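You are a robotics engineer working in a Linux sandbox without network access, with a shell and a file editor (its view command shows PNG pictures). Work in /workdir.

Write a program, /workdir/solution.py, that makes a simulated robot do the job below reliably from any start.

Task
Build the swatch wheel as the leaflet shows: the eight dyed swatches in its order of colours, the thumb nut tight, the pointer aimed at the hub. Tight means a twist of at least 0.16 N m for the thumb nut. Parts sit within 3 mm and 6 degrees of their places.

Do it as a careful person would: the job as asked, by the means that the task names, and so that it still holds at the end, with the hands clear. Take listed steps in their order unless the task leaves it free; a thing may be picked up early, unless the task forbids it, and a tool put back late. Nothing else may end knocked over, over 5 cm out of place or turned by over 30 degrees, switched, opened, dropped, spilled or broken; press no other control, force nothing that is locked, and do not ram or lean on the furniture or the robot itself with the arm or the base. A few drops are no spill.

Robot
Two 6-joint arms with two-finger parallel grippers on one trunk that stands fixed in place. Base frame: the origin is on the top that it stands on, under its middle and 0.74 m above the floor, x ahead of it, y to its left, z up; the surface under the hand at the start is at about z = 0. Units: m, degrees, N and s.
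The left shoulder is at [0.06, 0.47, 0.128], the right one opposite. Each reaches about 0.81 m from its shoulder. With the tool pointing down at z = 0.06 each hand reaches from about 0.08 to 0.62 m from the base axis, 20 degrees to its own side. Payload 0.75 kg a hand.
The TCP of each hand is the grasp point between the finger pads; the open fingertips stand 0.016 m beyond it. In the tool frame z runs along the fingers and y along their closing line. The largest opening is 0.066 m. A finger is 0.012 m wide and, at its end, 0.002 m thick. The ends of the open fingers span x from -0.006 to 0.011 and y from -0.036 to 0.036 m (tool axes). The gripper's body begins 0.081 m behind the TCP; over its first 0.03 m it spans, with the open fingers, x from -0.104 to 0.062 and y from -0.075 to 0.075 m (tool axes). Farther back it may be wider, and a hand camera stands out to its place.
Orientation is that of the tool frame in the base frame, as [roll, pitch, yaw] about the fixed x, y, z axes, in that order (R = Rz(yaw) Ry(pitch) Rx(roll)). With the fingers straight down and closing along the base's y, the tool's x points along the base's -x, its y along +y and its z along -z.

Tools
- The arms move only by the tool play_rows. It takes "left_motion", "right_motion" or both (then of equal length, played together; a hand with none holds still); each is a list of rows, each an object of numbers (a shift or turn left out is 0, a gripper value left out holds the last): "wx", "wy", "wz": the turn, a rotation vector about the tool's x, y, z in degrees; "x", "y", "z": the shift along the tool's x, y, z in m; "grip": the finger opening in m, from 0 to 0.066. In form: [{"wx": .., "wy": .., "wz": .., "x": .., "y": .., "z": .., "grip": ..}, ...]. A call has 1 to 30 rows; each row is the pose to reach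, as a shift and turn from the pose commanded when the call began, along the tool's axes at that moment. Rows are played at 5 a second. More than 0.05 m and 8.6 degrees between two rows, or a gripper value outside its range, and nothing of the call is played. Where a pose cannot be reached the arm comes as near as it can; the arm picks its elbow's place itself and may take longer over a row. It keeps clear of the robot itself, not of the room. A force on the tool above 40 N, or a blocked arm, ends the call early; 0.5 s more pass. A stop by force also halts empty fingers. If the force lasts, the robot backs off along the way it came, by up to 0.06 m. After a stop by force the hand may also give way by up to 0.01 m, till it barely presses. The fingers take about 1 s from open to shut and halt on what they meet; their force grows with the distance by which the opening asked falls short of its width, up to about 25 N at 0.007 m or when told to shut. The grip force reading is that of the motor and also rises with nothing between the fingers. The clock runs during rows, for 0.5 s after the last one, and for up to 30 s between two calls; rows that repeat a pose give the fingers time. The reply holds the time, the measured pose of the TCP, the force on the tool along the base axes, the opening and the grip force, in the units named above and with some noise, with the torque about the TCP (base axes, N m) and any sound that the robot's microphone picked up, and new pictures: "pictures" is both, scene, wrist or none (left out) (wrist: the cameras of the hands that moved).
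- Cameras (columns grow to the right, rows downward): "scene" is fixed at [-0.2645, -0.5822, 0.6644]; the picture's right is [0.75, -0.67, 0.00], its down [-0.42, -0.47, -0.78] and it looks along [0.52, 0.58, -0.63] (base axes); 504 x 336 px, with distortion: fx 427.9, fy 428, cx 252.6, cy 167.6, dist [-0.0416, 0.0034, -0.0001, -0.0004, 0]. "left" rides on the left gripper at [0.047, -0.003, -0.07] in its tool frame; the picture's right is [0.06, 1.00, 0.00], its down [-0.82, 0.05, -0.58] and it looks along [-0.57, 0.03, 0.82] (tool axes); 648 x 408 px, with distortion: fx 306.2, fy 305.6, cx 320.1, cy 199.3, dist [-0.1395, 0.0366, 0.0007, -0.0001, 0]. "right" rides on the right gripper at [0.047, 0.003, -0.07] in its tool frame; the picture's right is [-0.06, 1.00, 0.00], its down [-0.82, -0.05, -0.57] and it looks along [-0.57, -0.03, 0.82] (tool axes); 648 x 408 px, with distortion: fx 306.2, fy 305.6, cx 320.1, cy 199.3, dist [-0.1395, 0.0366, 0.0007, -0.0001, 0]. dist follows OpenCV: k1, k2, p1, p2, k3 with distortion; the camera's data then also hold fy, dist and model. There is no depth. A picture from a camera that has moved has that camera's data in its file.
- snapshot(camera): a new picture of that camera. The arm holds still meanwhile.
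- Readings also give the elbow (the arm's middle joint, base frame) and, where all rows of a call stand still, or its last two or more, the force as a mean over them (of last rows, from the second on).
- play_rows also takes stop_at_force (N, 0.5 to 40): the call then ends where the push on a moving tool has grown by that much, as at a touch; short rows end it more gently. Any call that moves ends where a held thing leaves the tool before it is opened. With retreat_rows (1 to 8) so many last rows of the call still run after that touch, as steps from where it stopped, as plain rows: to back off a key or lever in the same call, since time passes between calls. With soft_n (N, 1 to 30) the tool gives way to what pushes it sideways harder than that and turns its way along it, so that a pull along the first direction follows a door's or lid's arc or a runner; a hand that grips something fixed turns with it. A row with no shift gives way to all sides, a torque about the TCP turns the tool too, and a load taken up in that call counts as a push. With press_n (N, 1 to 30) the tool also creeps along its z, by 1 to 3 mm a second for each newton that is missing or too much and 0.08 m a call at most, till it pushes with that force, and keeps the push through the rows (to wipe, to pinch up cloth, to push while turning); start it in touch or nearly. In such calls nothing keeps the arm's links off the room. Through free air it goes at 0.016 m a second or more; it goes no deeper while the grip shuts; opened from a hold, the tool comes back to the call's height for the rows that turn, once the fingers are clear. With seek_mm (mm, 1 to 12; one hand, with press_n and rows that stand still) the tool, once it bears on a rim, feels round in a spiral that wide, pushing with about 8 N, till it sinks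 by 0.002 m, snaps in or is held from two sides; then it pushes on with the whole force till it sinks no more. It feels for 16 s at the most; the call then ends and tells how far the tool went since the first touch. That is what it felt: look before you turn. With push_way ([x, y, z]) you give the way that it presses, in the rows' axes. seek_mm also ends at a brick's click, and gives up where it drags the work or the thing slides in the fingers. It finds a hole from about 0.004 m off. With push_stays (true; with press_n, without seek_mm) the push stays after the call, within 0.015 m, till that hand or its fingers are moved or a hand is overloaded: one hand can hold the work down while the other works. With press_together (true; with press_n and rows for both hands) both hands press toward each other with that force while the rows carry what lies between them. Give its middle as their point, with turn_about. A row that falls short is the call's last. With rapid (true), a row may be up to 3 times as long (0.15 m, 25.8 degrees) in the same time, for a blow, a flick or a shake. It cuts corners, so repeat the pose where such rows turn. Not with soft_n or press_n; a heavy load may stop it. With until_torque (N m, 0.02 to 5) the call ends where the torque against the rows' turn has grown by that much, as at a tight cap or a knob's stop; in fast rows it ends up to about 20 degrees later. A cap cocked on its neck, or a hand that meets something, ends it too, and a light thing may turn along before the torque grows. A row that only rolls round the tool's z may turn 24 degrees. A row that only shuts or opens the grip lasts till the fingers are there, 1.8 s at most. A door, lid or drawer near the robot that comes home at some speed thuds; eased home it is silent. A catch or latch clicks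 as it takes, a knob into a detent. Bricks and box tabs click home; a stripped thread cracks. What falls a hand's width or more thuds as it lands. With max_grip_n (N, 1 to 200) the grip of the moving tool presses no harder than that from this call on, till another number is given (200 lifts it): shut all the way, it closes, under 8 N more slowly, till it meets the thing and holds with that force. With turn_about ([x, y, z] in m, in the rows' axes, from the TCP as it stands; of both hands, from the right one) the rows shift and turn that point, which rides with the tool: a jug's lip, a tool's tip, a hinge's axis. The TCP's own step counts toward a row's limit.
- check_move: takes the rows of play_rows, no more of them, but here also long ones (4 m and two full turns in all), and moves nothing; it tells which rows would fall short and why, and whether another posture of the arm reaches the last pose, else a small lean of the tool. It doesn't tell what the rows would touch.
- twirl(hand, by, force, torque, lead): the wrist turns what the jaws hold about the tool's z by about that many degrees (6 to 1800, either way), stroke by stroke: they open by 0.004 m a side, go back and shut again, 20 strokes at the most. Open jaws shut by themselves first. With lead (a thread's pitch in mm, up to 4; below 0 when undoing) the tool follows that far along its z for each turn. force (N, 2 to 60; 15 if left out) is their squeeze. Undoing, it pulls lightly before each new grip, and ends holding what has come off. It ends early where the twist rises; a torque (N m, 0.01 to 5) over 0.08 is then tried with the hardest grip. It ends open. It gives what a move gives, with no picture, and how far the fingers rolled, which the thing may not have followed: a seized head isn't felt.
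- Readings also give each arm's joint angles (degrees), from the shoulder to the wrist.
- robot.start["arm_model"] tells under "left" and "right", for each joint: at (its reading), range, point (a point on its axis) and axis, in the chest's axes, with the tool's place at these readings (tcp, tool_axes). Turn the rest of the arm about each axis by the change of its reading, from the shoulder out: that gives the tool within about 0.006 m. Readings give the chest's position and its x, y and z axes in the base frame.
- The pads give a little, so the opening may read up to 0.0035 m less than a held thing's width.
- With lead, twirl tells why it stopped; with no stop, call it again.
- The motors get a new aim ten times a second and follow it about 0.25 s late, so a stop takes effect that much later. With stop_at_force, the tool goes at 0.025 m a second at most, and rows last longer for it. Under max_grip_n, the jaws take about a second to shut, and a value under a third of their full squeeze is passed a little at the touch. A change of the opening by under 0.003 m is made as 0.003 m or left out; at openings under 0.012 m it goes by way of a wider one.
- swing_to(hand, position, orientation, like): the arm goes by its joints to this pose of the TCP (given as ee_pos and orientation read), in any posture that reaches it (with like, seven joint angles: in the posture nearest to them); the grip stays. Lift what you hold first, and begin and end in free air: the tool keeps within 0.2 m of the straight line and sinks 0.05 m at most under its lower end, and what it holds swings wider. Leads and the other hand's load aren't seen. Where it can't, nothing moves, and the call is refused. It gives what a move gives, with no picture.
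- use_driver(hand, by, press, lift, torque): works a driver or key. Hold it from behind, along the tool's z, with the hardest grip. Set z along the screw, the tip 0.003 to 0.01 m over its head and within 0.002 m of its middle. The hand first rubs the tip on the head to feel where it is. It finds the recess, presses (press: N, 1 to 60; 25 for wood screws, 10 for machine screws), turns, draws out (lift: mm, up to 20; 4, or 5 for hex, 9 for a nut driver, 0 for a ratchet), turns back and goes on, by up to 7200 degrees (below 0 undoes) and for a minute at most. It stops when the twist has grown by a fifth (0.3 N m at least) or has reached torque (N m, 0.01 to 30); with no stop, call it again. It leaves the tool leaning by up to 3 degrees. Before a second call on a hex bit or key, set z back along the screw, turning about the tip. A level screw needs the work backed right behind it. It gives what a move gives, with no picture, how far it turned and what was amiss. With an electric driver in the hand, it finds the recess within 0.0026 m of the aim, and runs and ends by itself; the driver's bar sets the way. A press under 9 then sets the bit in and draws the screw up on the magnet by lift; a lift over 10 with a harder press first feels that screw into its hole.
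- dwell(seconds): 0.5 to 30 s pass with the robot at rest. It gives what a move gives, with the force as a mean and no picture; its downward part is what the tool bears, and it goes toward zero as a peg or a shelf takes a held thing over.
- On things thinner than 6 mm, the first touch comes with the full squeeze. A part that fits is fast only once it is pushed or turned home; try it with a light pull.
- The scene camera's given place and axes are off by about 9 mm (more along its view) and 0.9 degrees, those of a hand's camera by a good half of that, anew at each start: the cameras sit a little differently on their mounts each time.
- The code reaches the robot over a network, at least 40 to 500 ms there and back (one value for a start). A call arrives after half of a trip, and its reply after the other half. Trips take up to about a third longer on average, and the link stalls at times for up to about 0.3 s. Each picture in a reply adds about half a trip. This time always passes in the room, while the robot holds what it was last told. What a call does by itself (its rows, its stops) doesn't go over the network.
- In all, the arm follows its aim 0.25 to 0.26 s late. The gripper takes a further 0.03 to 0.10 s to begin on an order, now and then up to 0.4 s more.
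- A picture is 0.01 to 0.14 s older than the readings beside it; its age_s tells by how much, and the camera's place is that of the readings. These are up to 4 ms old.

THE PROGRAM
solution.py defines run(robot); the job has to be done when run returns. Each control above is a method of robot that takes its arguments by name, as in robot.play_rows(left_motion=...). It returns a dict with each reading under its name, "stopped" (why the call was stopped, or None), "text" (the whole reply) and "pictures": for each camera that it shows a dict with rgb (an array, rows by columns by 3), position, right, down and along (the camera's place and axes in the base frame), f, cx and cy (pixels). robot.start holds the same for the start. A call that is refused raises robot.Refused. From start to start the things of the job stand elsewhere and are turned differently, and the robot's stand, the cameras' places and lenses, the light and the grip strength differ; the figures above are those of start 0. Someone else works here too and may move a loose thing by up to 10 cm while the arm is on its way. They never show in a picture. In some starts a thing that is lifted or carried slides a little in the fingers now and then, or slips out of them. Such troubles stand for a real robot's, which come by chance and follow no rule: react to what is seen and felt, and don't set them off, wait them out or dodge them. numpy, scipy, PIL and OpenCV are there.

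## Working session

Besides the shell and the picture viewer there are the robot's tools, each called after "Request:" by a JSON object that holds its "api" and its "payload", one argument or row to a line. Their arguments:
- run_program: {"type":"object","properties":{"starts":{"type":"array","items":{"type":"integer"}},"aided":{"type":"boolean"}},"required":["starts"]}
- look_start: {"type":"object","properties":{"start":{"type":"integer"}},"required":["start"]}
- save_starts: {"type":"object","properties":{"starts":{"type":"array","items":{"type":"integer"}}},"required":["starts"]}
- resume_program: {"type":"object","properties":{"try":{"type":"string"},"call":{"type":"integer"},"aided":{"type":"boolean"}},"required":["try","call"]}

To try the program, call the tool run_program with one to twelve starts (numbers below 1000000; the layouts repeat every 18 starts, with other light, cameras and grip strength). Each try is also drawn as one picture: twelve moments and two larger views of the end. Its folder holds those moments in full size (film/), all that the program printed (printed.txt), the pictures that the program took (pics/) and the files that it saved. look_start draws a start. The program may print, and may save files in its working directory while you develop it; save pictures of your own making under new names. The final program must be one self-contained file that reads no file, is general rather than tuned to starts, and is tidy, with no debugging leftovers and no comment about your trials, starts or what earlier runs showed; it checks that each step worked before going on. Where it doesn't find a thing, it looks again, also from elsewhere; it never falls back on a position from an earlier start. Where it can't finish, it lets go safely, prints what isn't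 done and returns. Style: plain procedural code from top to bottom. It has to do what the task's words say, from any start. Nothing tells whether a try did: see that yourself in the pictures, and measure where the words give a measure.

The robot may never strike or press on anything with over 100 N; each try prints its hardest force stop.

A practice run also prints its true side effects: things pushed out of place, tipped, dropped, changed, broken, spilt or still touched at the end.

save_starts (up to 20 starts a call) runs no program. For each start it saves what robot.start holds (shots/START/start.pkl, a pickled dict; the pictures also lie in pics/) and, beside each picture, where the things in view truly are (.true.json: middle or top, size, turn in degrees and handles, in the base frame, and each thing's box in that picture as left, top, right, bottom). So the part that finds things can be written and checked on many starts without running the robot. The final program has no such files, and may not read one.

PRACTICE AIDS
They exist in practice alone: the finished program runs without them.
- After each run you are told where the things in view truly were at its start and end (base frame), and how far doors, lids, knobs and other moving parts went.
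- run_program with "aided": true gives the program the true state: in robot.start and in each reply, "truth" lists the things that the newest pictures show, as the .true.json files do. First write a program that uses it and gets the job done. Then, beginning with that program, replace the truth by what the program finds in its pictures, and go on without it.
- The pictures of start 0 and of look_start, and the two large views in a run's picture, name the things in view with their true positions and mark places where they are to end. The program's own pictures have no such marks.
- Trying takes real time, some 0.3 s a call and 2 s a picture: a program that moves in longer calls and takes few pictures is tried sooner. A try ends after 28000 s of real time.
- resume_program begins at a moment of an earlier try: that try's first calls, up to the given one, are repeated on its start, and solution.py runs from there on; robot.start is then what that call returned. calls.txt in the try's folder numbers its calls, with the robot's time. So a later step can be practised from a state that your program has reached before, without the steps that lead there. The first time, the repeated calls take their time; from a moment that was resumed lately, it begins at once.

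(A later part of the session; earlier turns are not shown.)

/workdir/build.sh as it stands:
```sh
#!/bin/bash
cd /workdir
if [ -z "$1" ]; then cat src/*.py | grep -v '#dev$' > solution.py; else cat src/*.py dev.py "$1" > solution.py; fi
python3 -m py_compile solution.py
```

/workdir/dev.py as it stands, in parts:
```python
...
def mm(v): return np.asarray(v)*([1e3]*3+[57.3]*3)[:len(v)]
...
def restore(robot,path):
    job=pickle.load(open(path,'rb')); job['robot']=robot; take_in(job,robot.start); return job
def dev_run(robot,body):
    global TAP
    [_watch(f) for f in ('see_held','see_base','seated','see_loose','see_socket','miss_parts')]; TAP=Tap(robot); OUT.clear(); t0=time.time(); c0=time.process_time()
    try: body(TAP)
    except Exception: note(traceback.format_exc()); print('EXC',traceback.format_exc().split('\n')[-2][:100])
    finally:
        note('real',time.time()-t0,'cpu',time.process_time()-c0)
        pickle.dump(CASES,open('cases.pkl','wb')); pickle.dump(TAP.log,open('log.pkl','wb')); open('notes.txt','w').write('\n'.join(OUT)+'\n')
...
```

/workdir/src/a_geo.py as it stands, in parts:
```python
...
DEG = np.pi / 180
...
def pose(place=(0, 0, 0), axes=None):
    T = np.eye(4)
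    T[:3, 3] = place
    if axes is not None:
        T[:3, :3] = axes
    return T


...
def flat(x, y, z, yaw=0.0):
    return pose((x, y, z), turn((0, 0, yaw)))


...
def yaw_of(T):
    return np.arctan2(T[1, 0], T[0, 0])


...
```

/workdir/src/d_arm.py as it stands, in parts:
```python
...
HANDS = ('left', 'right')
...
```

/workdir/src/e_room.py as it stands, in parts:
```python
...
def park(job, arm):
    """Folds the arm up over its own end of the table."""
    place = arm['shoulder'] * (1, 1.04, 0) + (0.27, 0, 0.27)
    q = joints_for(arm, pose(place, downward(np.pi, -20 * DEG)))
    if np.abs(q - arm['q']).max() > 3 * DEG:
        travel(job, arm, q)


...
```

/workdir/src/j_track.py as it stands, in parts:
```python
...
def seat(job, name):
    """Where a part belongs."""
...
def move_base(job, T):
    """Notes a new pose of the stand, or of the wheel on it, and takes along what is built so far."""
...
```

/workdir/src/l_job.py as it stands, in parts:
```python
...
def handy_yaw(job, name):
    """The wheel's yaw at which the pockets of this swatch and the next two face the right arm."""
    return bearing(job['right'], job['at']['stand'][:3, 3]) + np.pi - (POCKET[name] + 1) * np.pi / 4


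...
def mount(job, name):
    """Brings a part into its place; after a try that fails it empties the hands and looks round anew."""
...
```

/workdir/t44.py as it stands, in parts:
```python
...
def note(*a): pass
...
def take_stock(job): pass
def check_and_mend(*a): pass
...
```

```bash
cd /workdir; grep CHECKPOINT runs/028_start109/notes.txt | tr '\n' ' '; cat > xa.py <<'EOF'


def body(robot):
    job = restore(robot, '/workdir/runs/028_start109/ck_survey.pkl')
    job['wheel yaw'] = handy_yaw(job, 'green')
    job['at']['stand'] = pose((0.03, 0.07, 0)) @ job['at']['stand'] @ flat(0, 0, 0, 0.4)
    mount(job, 'collar')
    note('stand', mm(job['at']['stand'][:3, 3]), yaw_of(job['at']['stand']) / DEG)
    take_stock(job)
    mount(job, 'wheel')
    mount(job, 'green')
    mount(job, 'yellow')
    note('wheel', mm(job['at']['wheel'][:3, 3]), job['wheel yaw'] / DEG)
    move_base(job, pose((-0.02, 0.08, 0)) @ job['at']['wheel'] @ flat(0, 0, 0, 0.9))
    mount(job, 'orange')
    note('wheel', mm(job['at']['wheel'][:3, 3]), job['wheel yaw'] / DEG, 'stand', yaw_of(job['at']['stand']) / DEG)
    job['at']['red'] = seat(job, 'red')
    job['placed'].append('red')
    check_and_mend(job, ['green', 'yellow', 'orange', 'red'])
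    for hand in HANDS:
        park(job, job[hand])


def run(robot):
    dev_run(robot, body)
EOF
./build.sh xa.py
```

```text
[51 131s] CHECKPOINT survey call 51 [71 196s] CHECKPOINT collar call 71 [94 244s] CHECKPOINT wheel call 94 [114 278s] CHECKPOINT green call 114 [134 313s] CHECKPOINT yellow call 134 [156 347s] CHECKPOINT orange call 156 [178 383s] CHECKPOINT red call 178 [208 447s] CHECKPOINT pink call 208 [233 505s] CHECKPOINT purple call 233 [250 534s] CHECKPOINT blue call 250 [267 564s] CHECKPOINT teal call 267 [302 630s] CHECKPOINT cover call 302 [322 664s] CHECKPOINT spacer call 322 [411 871s] CHECKPOINT nut call 411 [430 904s] CHECKPOINT pointer call 430 
```

```bash
cd /workdir && ls && cat build.sh && cat xa.py && wc -l src/*.py solution.py
```

```text
__pycache__
ba0.py
ba1.py
build.sh
dev.py
devlib.py
exp.py
fing.py
fing2.py
kin0.py
kin1.py
kin2.py
ld.py
mont.py
nn.sh
off.py
old
pics
pv.py
rep.py
runs
shape0.py
shots
solution.py
src
start0
sub.py
t1.py
t10.py
t11.py
t12.py
t13.py
t14.py
t15.py
t16.py
t17.py
t18.py
t19.py
t2.py
t20.py
t21.py
t22.py
t23.py
t24.py
t25.py
t26.py
t27.py
t28.py
t29.py
t3.py
t30.py
t31.py
t32.py
t33.py
t34.py
t35.py
t36.py
t37.py
t38.py
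t39.py
t4.py
t40.py
t41.py
t42.py
t43.py
t44.py
t45.py
t5.py
t6.py
t7.py
t8.py
t9.py
tmp
tmp_e.py
x1.py
x2.py
x3.py
x4.py
x5.py
x6.py
x7.py
x8.py
x9.py
xa.py
xfull.py
#!/bin/bash
cd /workdir
if [ -z "$1" ]; then cat src/*.py | grep -v '#dev$' > solution.py; else cat src/*.py dev.py "$1" > solution.py; fi
python3 -m py_compile solution.py


def body(robot):
    job = restore(robot, '/workdir/runs/028_start109/ck_survey.pkl')
    job['wheel yaw'] = handy_yaw(job, 'green')
    job['at']['stand'] = pose((0.03, 0.07, 0)) @ job['at']['stand'] @ flat(0, 0, 0, 0.4)
    mount(job, 'collar')
    note('stand', mm(job['at']['stand'][:3, 3]), yaw_of(job['at']['stand']) / DEG)
    take_stock(job)
    mount(job, 'wheel')
    mount(job, 'green')
    mount(job, 'yellow')
    note('wheel', mm(job['at']['wheel'][:3, 3]), job['wheel yaw'] / DEG)
    move_base(job, pose((-0.02, 0.08, 0)) @ job['at']['wheel'] @ flat(0, 0, 0, 0.9))
    mount(job, 'orange')
    note('wheel', mm(job['at']['wheel'][:3, 3]), job['wheel yaw'] / DEG, 'stand', yaw_of(job['at']['stand']) / DEG)
    job['at']['red'] = seat(job, 'red')
    job['placed'].append('red')
    check_and_mend(job, ['green', 'yellow', 'orange', 'red'])
    for hand in HANDS:
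        park(job, job[hand])


def run(robot):
    dev_run(robot, body)
    74 src/a_geo.py
   128 src/b_shapes.py
   146 src/c_edge.py
   216 src/d_arm.py
   149 src/e_room.py
    91 src/f_cal.py
   219 src/g_find.py
    83 src/h_survey.py
   184 src/i_plan.py
   239 src/j_track.py
   275 src/k_hand.py
   166 src/l_job.py
  2045 solution.py
  4015 total
```

Request:
{"api": "resume_program", "payload": {
  "try": "028_start109",
  "call": 51,
  "aided": false
}}

```text
start 109: the program ran to its end; ended at 348 s after 65 calls; force stops 0; side effects: none; picture: runs/029_start109/film.png
truly, at the start (base frame, m): wheel stand middle [0.285, -0.012, 0.057], turned -90.0 degrees; bearing collar middle [0.116, -0.139, 0.01], turned -57.0 degrees; ribbed wheel middle [0.268, 0.397, 0.021], turned 28.0 degrees; red swatch middle [0.305, -0.27, 0.018], turned 0.0 degrees; orange swatch middle [0.21, -0.175, 0.018], turned -170.0 degrees; yellow swatch middle [0.4, -0.27, 0.018], turned -15.0 degrees; green swatch middle [0.191, -0.373, 0.018], turned -73.0 degrees; teal swatch middle [0.305, -0.175, 0.018], turned 175.0 degrees; blue swatch middle [0.423, -0.15, 0.018], turned 12.0 degrees; purple swatch middle [0.21, -0.27, 0.018], turned 165.0 degrees; pink swatch middle [0.319, -0.373, 0.018], turned -117.0 degrees; hub cover middle [0.421, 0.2, 0.018], turned 11.0 degrees; hub spacer middle [0.418, 0.041, 0.014], turned -123.0 degrees; pointer post middle [0.445, -0.391, 0.043], turned 178.0 degrees; thumb nut middle [0.444, -0.055, 0.018], turned 77.0 degrees; swatch board middle [0.315, 0.01, 0.005], turned -90.0 degrees
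truly, at the end (base frame, m): wheel stand middle [0.285, -0.012, 0.057], turned -90.0 degrees; bearing collar middle [0.251, -0.055, 0.028], turned -60.0 degrees; ribbed wheel middle [0.268, 0.397, 0.021], turned 28.0 degrees; red swatch middle [0.305, -0.27, 0.018], turned 0.0 degrees; orange swatch middle [0.21, -0.175, 0.018], turned -170.0 degrees; yellow swatch middle [0.4, -0.27, 0.018], turned -15.0 degrees; green swatch middle [0.191, -0.373, 0.018], turned -73.0 degrees; teal swatch middle [0.305, -0.175, 0.018], turned 175.0 degrees; blue swatch middle [0.423, -0.15, 0.018], turned 12.0 degrees; purple swatch middle [0.21, -0.27, 0.018], turned 165.0 degrees; pink swatch middle [0.319, -0.373, 0.018], turned -117.0 degrees; hub cover middle [0.421, 0.2, 0.018], turned 11.0 degrees; pointer post middle [0.446, -0.391, 0.043], turned 178.0 degrees; thumb nut middle [0.444, -0.055, 0.018], turned 77.0 degrees; swatch board middle [0.315, 0.01, 0.005], turned -90.0 degrees; swatch leaflet middle [0.596, 0.012, 0.133], turned -90.0 degrees
EXC <run_path>.Trouble: the collar would not go into its place
```

```bash
cd /workdir && cat src/a_geo.py src/b_shapes.py src/c_edge.py
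```

```text
import cv2
import numpy as np
from scipy.optimize import least_squares
from scipy.spatial import ConvexHull
from scipy.spatial.transform import Rotation

# ---------------------------------------------------------------- poses (4 x 4, metres, radians)

DEG = np.pi / 180
UP = np.array([0.0, 0.0, 1.0])


def pose(place=(0, 0, 0), axes=None):
    T = np.eye(4)
    T[:3, 3] = place
    if axes is not None:
        T[:3, :3] = axes
    return T


def turn(vector):
    return cv2.Rodrigues(np.asarray(vector, float))[0]


def turn_of(axes):
    return Rotation.from_matrix(axes[:3, :3]).as_rotvec()


def flat(x, y, z, yaw=0.0):
    return pose((x, y, z), turn((0, 0, yaw)))


def inv(T):
    return pose(-T[:3, :3].T @ T[:3, 3], T[:3, :3].T)


def carry(T, points):
    return np.asarray(points) @ T[:3, :3].T + T[:3, 3]


def nudge(T, step):
    """Shifts a pose by step[:3] and turns it about its own origin by step[3:], in outer axes."""
    return pose(T[:3, 3] + step[:3], turn(step[3:]) @ T[:3, :3])


def offset(T, origin):
    """The step that nudges origin to T."""
    return np.r_[T[:3, 3] - origin[:3, 3], turn_of(T[:3, :3] @ origin[:3, :3].T)]


def yaw_of(T):
    return np.arctan2(T[1, 0], T[0, 0])


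def tilt_of(T):
    return np.arccos(np.clip(T[2, 2], -1, 1))


def wrap(angle, period=2 * np.pi):
    return (angle + period / 2) % period - period / 2


def norm(v):
    return np.linalg.norm(v, axis=-1)


def unit(v):
    return v / (norm(v)[..., None] + 1e-12)


def heading(angle):
    return np.stack([np.cos(angle), np.sin(angle), np.zeros_like(angle)], -1)


# ---------------------------------------------------------------- the kit

TABLE, BOARD = 0.0, 0.009
POCKET_RADIUS, SOCKET_RADIUS, AXLE_TOP = 0.063, 0.118, 0.097
# Pockets counter-clockwise from the pointer, as the leaflet shows from above, in the order of its steps 4 and 5.
POCKET = {'green': 5, 'yellow': 6, 'orange': 7, 'red': 0, 'pink': 1, 'purple': 2, 'blue': 3, 'teal': 4}
# Height of each part's underside over that of the stand, once it is in its place.
SEAT = {'collar': 0.016, 'wheel': 0.036, 'swatch': 0.043, 'cover': 0.061, 'spacer': 0.079, 'nut': 0.089,
        'pointer': 0.008}
PARTS = ['stand', 'collar', 'wheel', *POCKET, 'cover', 'spacer', 'nut', 'pointer']


def kind_of(name):
    return 'swatch' if name in POCKET else name


def circle(radius, corners=48, phase=0.0):
    return heading(phase + np.arange(corners) * 2 * np.pi / corners)[:, :2] * radius


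def box(x0, x1, half):
    return np.array([(x0, -half), (x1, -half), (x1, half), (x0, half)])


def wedge(inner, outer, margin):
    """An eighth of a disc with a flat inner end, its sides set in by the margin."""
    corner = inner * np.tan(np.pi / 8) - margin / np.cos(np.pi / 8)
    end = np.pi / 8 - np.arcsin(margin / outer)
    return np.r_[[(inner, -corner)], heading(np.linspace(-end, end, 9))[:, :2] * outer, [(inner, corner)]]


def edge(a, b, left, right, faces, smooth=False, step=0.003):
    """Rows of (point, tangent, normals and numbers of the faces left and right, seen only as a contour)."""
    a, b = np.asarray(a, float), np.asarray(b, float)
    count = max(1, round(float(norm(b - a)) / step))
    points = a + (b - a) * ((np.arange(count) + 0.5) / count)[:, None]
    return np.c_[points, np.tile(np.r_[unit(b - a), left, right, faces, smooth], (count, 1))]


def prism(outline, z0, z1, top, side, step=0.003):
    """The edges of an upright prism; a face numbered -1 is not sought."""
    ahead = np.roll(outline, -1, 0)
    out = np.cross(np.c_[unit(ahead - outline), np.zeros(len(outline))], UP)
    smooth = (out * np.roll(out, 1, 0)).sum(1) > 0.95
    sides = np.where(side < 0, side, side + 10 * np.cumsum(~smooth))
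    rows = []
    for i, (a, b) in enumerate(zip(outline, ahead)):
        rows.append(edge((*a, z1), (*b, z1), UP, out[i], (top, sides[i]), step=step))
        if side >= 0:
            rows.append(edge((*a, z0), (*a, z1), out[i - 1], out[i], (sides[i - 1], sides[i]), smooth[i], step))
            rows.append(edge((*b, z0), (*a, z0), -UP, out[i], (9, sides[i]), step=step))
    return np.vstack(rows)


def recess(outline, z, top, step=0.003):
    return prism(outline[::-1], z, z, top, -1, step)


def hull(points):
    return np.unique(ConvexHull(points).equations.round(7), axis=0)


def shape_of(edges, blocks):
    """A shape: its edges, and upright blocks (outline, bottom, top) that fill it."""
    corners = [np.array([(*p, z) for p in outline for z in (z0, z1)]) for outline, z0, z1 in blocks]
    every, edges = np.vstack(corners), np.vstack(edges)
    rough = edges[np.unique((edges[:, :3] / 0.004).round(), axis=0, return_index=True)[1], :3]
    return {'edges': edges, 'rough': np.r_[rough, every], 'solids': [hull(c) for c in corners], 'corners': every,
            'radius': norm(every[:, :2]).max(), 'height': every[:, 2].max()}


def ring(radius, height, bore):
    return shape_of([prism(circle(radius), 0, height, 0, 1), recess(circle(bore, 24), height, 0)],
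                    [(circle(radius, 24), 0, height)])


def kit():
    socket = box(0.1022, 0.1339, 0.0159)
    axle = prism(circle(0.005, 32), 0.026, 0.081, -1, 4)
    pockets = [wedge(0.0349, 0.0909, 0.001) @ turn((0, 0, k * np.pi / 4))[:2, :2] for k in range(8)]
    swatch = wedge(0.0359, 0.0897, 0.0023) - (POCKET_RADIUS, 0)
    post = box(-0.007, 0.007, 0.007)
    blade = np.array([(7, -7), (7, 7), (-12, 7), (-35, 0.4), (-35, -0.4), (-12, -7)]) * 0.001
    return {
        'stand': shape_of(
            [prism(circle(0.070, 96), 0, 0.0118, 7, 1), prism(circle(0.066, 96), 0, 0.0159, 0, -1),
             prism(socket, 0, 0.0256, 2, 3), recess(box(0.1095, 0.1265, 0.0085), 0.0256, 2), axle[axle[:, 14] > 0],
             edge((0.072, -0.0159, 0.0117), (0.102, -0.0159, 0.0117), UP, (0, -1, 0), (6, 3)),
             edge((0.102, 0.0159, 0.0117), (0.072, 0.0159, 0.0117), UP, (0, 1, 0), (6, 3))],
            [(circle(0.070), 0, 0.0118), (circle(0.066, 24), 0, 0.0159), (socket, 0, 0.0256),
             (box(0, 0.1339, 0.0159), 0, 0.0117), (circle(0.005, 8), 0, AXLE_TOP)]),
        'collar': ring(0.020, 0.0197, 0.0053),
        'wheel': shape_of(
            [prism(circle(0.0978, 96), 0, 0.0131, 0, 1), prism(circle(0.0158), 0.0068, 0.025, 2, 3),
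             recess(circle(0.0055, 24), 0.025, 2), recess(circle(0.0337, 8, np.pi / 8), 0.0118, 0, 0.005),
             *[recess(pocket, 0.0118, 0, 0.005) for pocket in pockets]],
            [(circle(0.098), 0, 0.0118), (circle(0.0158, 16), 0, 0.025)]),
        'swatch': shape_of([prism(swatch, 0.0016, 0.0172, 0, 1)], [(swatch, 0, 0.0172)]),
        'cover': shape_of(
            [prism(circle(0.0429, 72), 0, 0.0047, 0, 1), prism(circle(0.0177), 0.0047, 0.0173, 2, 3),
             recess(circle(0.0054, 24), 0.0173, 2)],
            [(circle(0.0429, 24), 0, 0.0047), (circle(0.0177, 24), 0, 0.0173)]),
        'spacer': ring(0.01105, 0.0096, 0.00645),
        'nut': shape_of([prism(circle(0.0157), 0.0045, 0.0165, 0, 1), recess(circle(0.00525, 24), 0.0163, 0)],
                        [(circle(0.0157, 24), 0.0045, 0.0165), (circle(0.008, 12), 0, 0.0045)]),
        'pointer': shape_of(
            [prism(post, 0, 0.065, -1, 1, 0.002), prism(blade, 0.065, 0.0665, 0, -1, 0.002),
             *[edge((*b, 0.065), (*a, 0.065), -UP, UP * 0, (2, -1), step=0.002) for a, b in zip(blade[1:], np.roll(blade, -1, 0)[1:])]],
            [(post, 0, 0.065), (blade, 0.065, 0.0665)]),
    }


def finger(side):
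    """The finger on one side of the tool, with its inner face at y = 0."""
    tip = np.array([(-1.05, 0, 15.65), (8.93, 0, 15.65), (8.93, 1.62, 15.65), (-1.05, 1.62, 15.65)])
    root = np.array([(-12.05, 3.02, -15), (15.04, 3.02, -15), (15.04, 15.11, -15), (-12.05, 15.11, -15)])
    bulge = np.array([(x, y, z) for x in (-15, 30) for y in (4, 40) for z in (-42, -70)])
    tip, root, bulge = (part[::side] * (0.001, 0.001 * side, 0.001) for part in (tip, root, bulge))
    out = [unit(np.cross(tip[(i + 1) % 4] - tip[i], tip[i] - root[i])) for i in range(4)]
    edges = [edge(tip[i], tip[(i + 1) % 4], UP, out[i], (0, 0), True, 0.001) for i in range(4)]
    edges += [edge(root[i], tip[i], out[i - 1], out[i], (0, 0), True, 0.002) for i in range(4)]
    return {'edges': np.vstack(edges), 'solids': [hull(np.r_[tip, tip + 2.7 * (root - tip)]), hull(bulge)]}


SHAPE = kit()
FINGER = {side: finger(side) for side in (1, -1)}


# ---------------------------------------------------------------- fitting shapes to pictures

def project(view, points):
    """Pixels of points that are given in the camera's axes."""
    k1, k2, p1, p2, k3 = view['dist']
    z = np.maximum(points[..., 2], 1e-3)
    x, y = points[..., 0] / z, points[..., 1] / z
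    r2 = np.minimum(x * x + y * y, 3.0)
    k = 1 + r2 * (k1 + r2 * (k2 + r2 * k3))
    return np.stack([(x * k + 2 * p1 * x * y + p2 * (r2 + 2 * x * x)) * view['f'] + view['cx'],
                     (y * k + 2 * p2 * x * y + p1 * (r2 + 2 * y * y)) * view['fy'] + view['cy']], -1)


def rays(view, pixels):
    """Directions in the base frame in which pixels look."""
    lens = np.array([[view['f'], 0, view['cx']], [0, view['fy'], view['cy']], [0, 0, 1]])
    xy = cv2.undistortPoints(np.asarray(pixels, float).reshape(-1, 1, 2), lens, view['dist'])[:, 0]
    return np.c_[xy, np.ones(len(xy))] @ view['camera'][:3, :3].T


def on_level(view, pixels, z):
    way, eye = rays(view, pixels), view['camera'][:3, 3]
    return eye + way * ((z - eye[2]) / np.minimum(way[:, 2], -1e-3))[:, None]


def inside(view, pixels, margin=3):
    rows, columns = view['rgb'].shape[:2]
    return ((pixels > margin) & (pixels < (columns - 1 - margin, rows - 1 - margin))).all(-1)


def sample(image, pixels):
    grid = np.asarray(pixels, np.float32)
    out = cv2.remap(image, grid.reshape(len(grid), -1, 2), None, cv2.INTER_LINEAR,
                    borderMode=cv2.BORDER_REPLICATE)
    return out.reshape(grid.shape[:-1] + image.shape[2:])


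def hidden(points, eye, planes, grow):
    """Which points have a convex solid, grown by that much, between them and the eye."""
    depth = points @ planes[:, :3].T + planes[:, 3] - grow
    rate = (eye - points) @ planes[:, :3].T
    t = -depth / np.where(np.abs(rate) < 1e-12, 1e-12, rate)
    enter = np.where(rate < 0, t, 0).max(1)
    leave = np.where(rate >= 0, t, 1).min(1)
    return np.maximum(enter, 0) < np.minimum(leave, 1)


def in_sight(view, points, others):
    """Which points (base frame) lie in the picture and behind neither a finger nor one of the others."""
    local = carry(inv(view['camera']), points)
    seen = (local[:, 2] > 0.02) & inside(view, project(view, local), view.get('margin', 3))
    for shape, T, grow in view['blinds'] + [(shape, T, 0.001) for shape, T in others]:
        back = inv(T)
        eye, near = carry(back, view['camera'][:3, 3]), carry(back, points)
        for planes in shape['solids']:
            seen[seen] = ~hidden(near[seen], eye, planes, grow)
    return seen


def visible_edges(view, shape, T, others):
    """Rows of (point, tangent, way into the face that is seen, number of that face, row in the shape)."""
    rows = shape['edges']
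    eye = carry(inv(T), view['camera'][:3, 3])
    point, tangent, left, right = rows[:, 0:3], rows[:, 3:6], rows[:, 6:9], rows[:, 9:12]
    sight = unit(eye - point)
    on_left, on_right = (sight * left).sum(1), (sight * right).sum(1)
    smooth = rows[:, 14] > 0
    take_left = np.where(smooth, on_left > 0, on_left > 0.04)
    use = np.where(smooth, on_left * on_right < 0, take_left | (on_right > 0.04))
    use &= np.abs((sight * tangent).sum(1)) < 0.95
    for planes in shape['solids']:
        use[use] = ~hidden(point[use], eye, planes, -0.0003)
    use[use] = in_sight(view, carry(T, point[use]), others)
    inward = np.where(take_left[:, None], np.cross(left, tangent), np.cross(tangent, right))
    face = np.where(take_left, rows[:, 12], rows[:, 13])
    return np.c_[point, tangent, inward, face, np.arange(len(rows))][use & (face >= 0)]


def edge_pixels(view, edges, T):
    """Where the edges fall in the picture, and their normals there, pointing away from the face."""
    M = inv(view['camera']) @ T
    at = project(view, carry(M, edges[:, :3]))
    along = unit(project(view, carry(M, edges[:, :3] + 1e-4 * edges[:, 3:6])) - at)
    normal = along[:, ::-1] * (1, -1)
    into = project(view, carry(M, edges[:, :3] + 1e-4 * edges[:, 6:9])) - at
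    return at, normal * np.where((normal * into).sum(1) > 0, -1, 1)[:, None]


def match_edges(view, edges, T, reach):
    """Seeks each edge within reach pixels, where the colour of its face ends. Gives pixel, normal, contrast."""
    at, normal = edge_pixels(view, edges, T)
    steps = np.arange(-reach - 3, reach + 3.01, 0.5)
    line = at[:, None] + steps[:, None] * normal[:, None]
    side = (normal[:, ::-1] * (1, -1))[:, None]
    colour = (sample(view['soft'], line + side) + sample(view['soft'], line) + sample(view['soft'], line - side)) / 3
    within = sample(view['soft'], at - normal * min(2 + reach / 3, 5))
    own = np.zeros_like(within)
    for face in np.unique(edges[:, 9]):
        own[edges[:, 9] == face] = np.median(within[edges[:, 9] == face], 0)
    own += (within - own) * min(2 / reach, 0.7)
    change = colour[:, 4:] - colour[:, :-4]
    strength = norm(change)
    leaving = norm(colour[:, 8:] - own[:, None]) - norm(colour[:, :-8] - own[:, None]) > 0
    middle, before, after = strength[:, 2:-2], strength[:, 1:-3], strength[:, 3:-1]
    steps = steps[4:-4]
    score = np.sqrt(middle) * (leaving & (middle >= before) & (middle >= after)) * np.exp(-(steps / reach) ** 2)
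    best, row = score.argmax(1), np.arange(len(at))
    a, b, c = before[row, best], middle[row, best], after[row, best]
    shift = steps[best] + 0.5 * np.clip(0.5 * (a - c) / np.minimum(a - 2 * b + c, -1e-6), -0.5, 0.5)
    return at + shift[:, None] * normal, normal, np.where(score[row, best] > 0, b, 0)


def edge_errors(view, points, T, pixels, normal):
    """Distances in pixels from the points to their edges, and how these change with a nudge of T."""
    back = inv(view['camera'])
    world = carry(T, points)
    local = carry(back, world)
    at = project(view, local)
    slope = np.stack([((project(view, local + 1e-5 * axis) - at) * normal).sum(1) / 1e-5
                      for axis in back[:3, :3].T], 1)
    return ((at - pixels) * normal).sum(1), np.c_[slope, np.cross(world - T[:3, 3], slope)]


def fit(views, shape, guess, doubt, others=(), reaches=(10, 7, 5, 3, 2)):
    """Moves a shape from a guess, known to within doubt (a sigma for each part of a nudge), onto its edges.

    Gives its pose, the share of its edges in sight that were found, their count, and what they tell of the pose.
    """
    T, prior = guess, np.diag(np.asarray(doubt, float) ** -2)
    for reach in reaches:
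        sights = [(view, visible_edges(view, shape, T, others)) for view in views]
        matches = [(view, edges[:, :3], *match_edges(view, edges, T, reach)) for view, edges in sights if len(edges) > 11]
        if not matches:
            return {'pose': T, 'share': 0.0, 'count': 0, 'weight': np.zeros((6, 6))}
        contrast = np.concatenate([match[4] for match in matches])
        # Shadow blurs the edges on which a thing stands.
        trust = np.clip((contrast - 4) / 20, 0, 1) * np.concatenate([np.where(m[1][:, 2] < 1e-4, 0.4, 1) for m in matches])
        for _ in range(3):
            errors = [edge_errors(view, points, T, pixels, normal) for view, points, pixels, normal, _ in matches]
            error, slope = map(np.concatenate, zip(*errors))
            weighed = slope.T * trust / (1 + (4 * error / reach) ** 2) * (2 / reach) ** 2
            T = nudge(T, -np.linalg.solve(weighed @ slope + prior, weighed @ error + prior @ offset(T, guess)))
    found = (np.abs(error) < 1.2) * np.clip((contrast - 4) / 8, 0, 1)
    return {'pose': T, 'share': found.mean(), 'count': len(found), 'weight': weighed @ slope}
```

```bash
cd /workdir && ls runs/029_start109 && cat runs/029_start109/notes.txt | cut -c1-220 | head -100; cat runs/029_start109/printed.txt | head -30
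```

```text
calls.txt
cases.pkl
film
film.png
log.pkl
notes.txt
pics
printed.txt
solution.py
[0 131s] pick collar left [-84.03  53.88  43.45  -0.99  73.98   4.3 ]
[1 134s]   tight travel 0.02
[4 142s]   loose collar 0.8176804 103 [ 0.53  0.83 -0.46  0.    0.01 -1.12]
[5 144s]     lower [-1.15  0.34  0.64  0.05  0.12 -0.08] [-0.1 -3.7  2.6]
[5 144s]     trim 0 [-1.17  0.35  0.64  0.05  0.12 -0.08]
[6 146s]     lower [-1.08 -0.38  1.16 -0.15  0.12 -0.11] [-0.2 -0.8  1.8]
[11 152s]     trim 5 [ 0.45 -0.53  1.07 -0.15 -0.17 -0.06]
[14 155s]   held collar 0.60 0.66826737 95 [-1.14  0.04  0.35  0.09 -0.64 -0.03] gap 39.00
[14 155s] put collar 0.63 [-59.64  23.8   92.53  10.08  61.67 -71.05]
[16 163s]   held collar 0.66 0.7446808 94 [-0.11  0.02  0.27 -0.02 -0.77  0.  ] gap 39.00
[16 163s]   base 0.03616369 252 [ 0.74 -0.05 -0.06  0.   -0.05 -3.76]
[16 163s] FAILED TRY collar
[16 163s] PUT AWAY collar
[16 163s] put collar 0.52 [-66.75  38.34  70.38  -4.4   64.16  25.82]
[18 168s]   held collar 0.62 0.6999707 93 [ 0.05 -0.01 -0.07 -0.02  0.46  0.  ] gap 39.00
[19 170s]     lower [ 1.9  -0.35  9.22 -0.57 -0.29 -0.  ] [ 0.4  1.7 10.4]
[20 172s]     lower [ 2.96 -3.65 16.01 -1.69 -0.75  0.07] [ 1.2  0.7 16. ]
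[23 176s]   loose collar 0.11899777 104 [-0.19  0.62 -0.54  0.52 -0.57 -0.  ]
[23 176s]   FORGET collar
[23 176s]    truth collar None 
[26 187s] found collar None [246.34 -56.43  16.75] 10.72
[26 187s]    truth collar None 
[26 187s] pick collar left [-69.19  49.06  48.89  -2.5   84.07   7.29]
[29 200s]   loose collar 0.108471625 86 [ 3.   -1.38 -7.77 -9.65 -4.64  0.13]
[29 200s]   FORGET collar
[29 200s] FAILED TRY collar
[32 212s] found collar None [250.64 -52.92  15.62] 20.21
[32 212s]    truth collar None 
[32 212s] pick collar left [-70.28  47.02  52.88   1.05  80.45  37.63]
[35 225s]   loose collar 0.2380076 86 [  1.09  -3.14  -6.66 -18.63   7.95  -2.14]
[35 225s]   FORGET collar
[35 225s] FAILED TRY collar
[38 237s] found collar None [247.56 -54.85  17.54] 15.70
[38 237s]    truth collar None 
[38 237s] pick collar left [-70.55  43.58  59.01   1.42  74.02   7.34]
[41 250s]   loose collar 0.21161076 105 [ 2.23  1.3   0.13 -0.74 -1.67 -0.43]
[41 250s]   FORGET collar
[41 250s] FAILED TRY collar
[44 262s] found collar None [246.96 -54.76  17.38] 15.49
[44 262s]    truth collar None 
[44 262s] pick collar left [-70.24  43.52  59.13   0.46  73.96   7.29]
[47 274s]   loose collar 0.22506198 105 [ 2.44  1.36  0.27 -0.92 -1.61 -0.43]
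[47 274s]   FORGET collar
[47 274s] FAILED TRY collar
[50 286s] found collar None [248.98 -53.87  16.26] 16.98
[50 286s]    truth collar None 
[50 286s] pick collar left [-70.17  44.33  57.83   0.55  75.35  22.64]
[53 298s]   loose collar 0.22015448 102 [  2.58  -1.77  -7.25 -16.78   2.84  -0.07]
[53 298s]   FORGET collar
[53 298s] FAILED TRY collar
[56 310s] found collar None [249.1  -57.92   9.05] 0.06
[56 310s]    truth collar None 
[56 310s] pick collar left [-69.75  48.88  50.9   -0.47  81.58   3.37]
[59 324s]   loose collar 0.20559444 101 [-0.06 -2.56 -0.06 -0.06  0.01 -0.34]
[59 324s]   FORGET collar
[59 324s] FAILED TRY collar
[62 336s] found collar None [249.44 -52.88  15.32] 19.26
[62 336s]    truth collar None 
[62 336s] pick collar left [-70.93  45.61  55.64   2.73  77.73  21.25]
[65 348s]   loose collar 0.21587856 89 [  1.31  -2.79  -6.32 -18.75   4.44  -1.33]
[65 348s]   FORGET collar
[65 348s] FAILED TRY collar
[65 348s] Traceback (most recent call last):
  File "solution.py", line 2007, in dev_run
    try: body(TAP)
         ~~~~^^^^^
  File "solution.py", line 2027, in body
    mount(job, 'collar')
    ~~~~~^^^^^^^^^^^^^^^
  File "solution.py", line 1922, in mount
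    raise Trouble(f'the {name} would not go into its place')
<run_path>.Trouble: the collar would not go into its place

[65 348s] real 169.95 cpu 11.79
EXC <run_path>.Trouble: the collar would not go into its place
```

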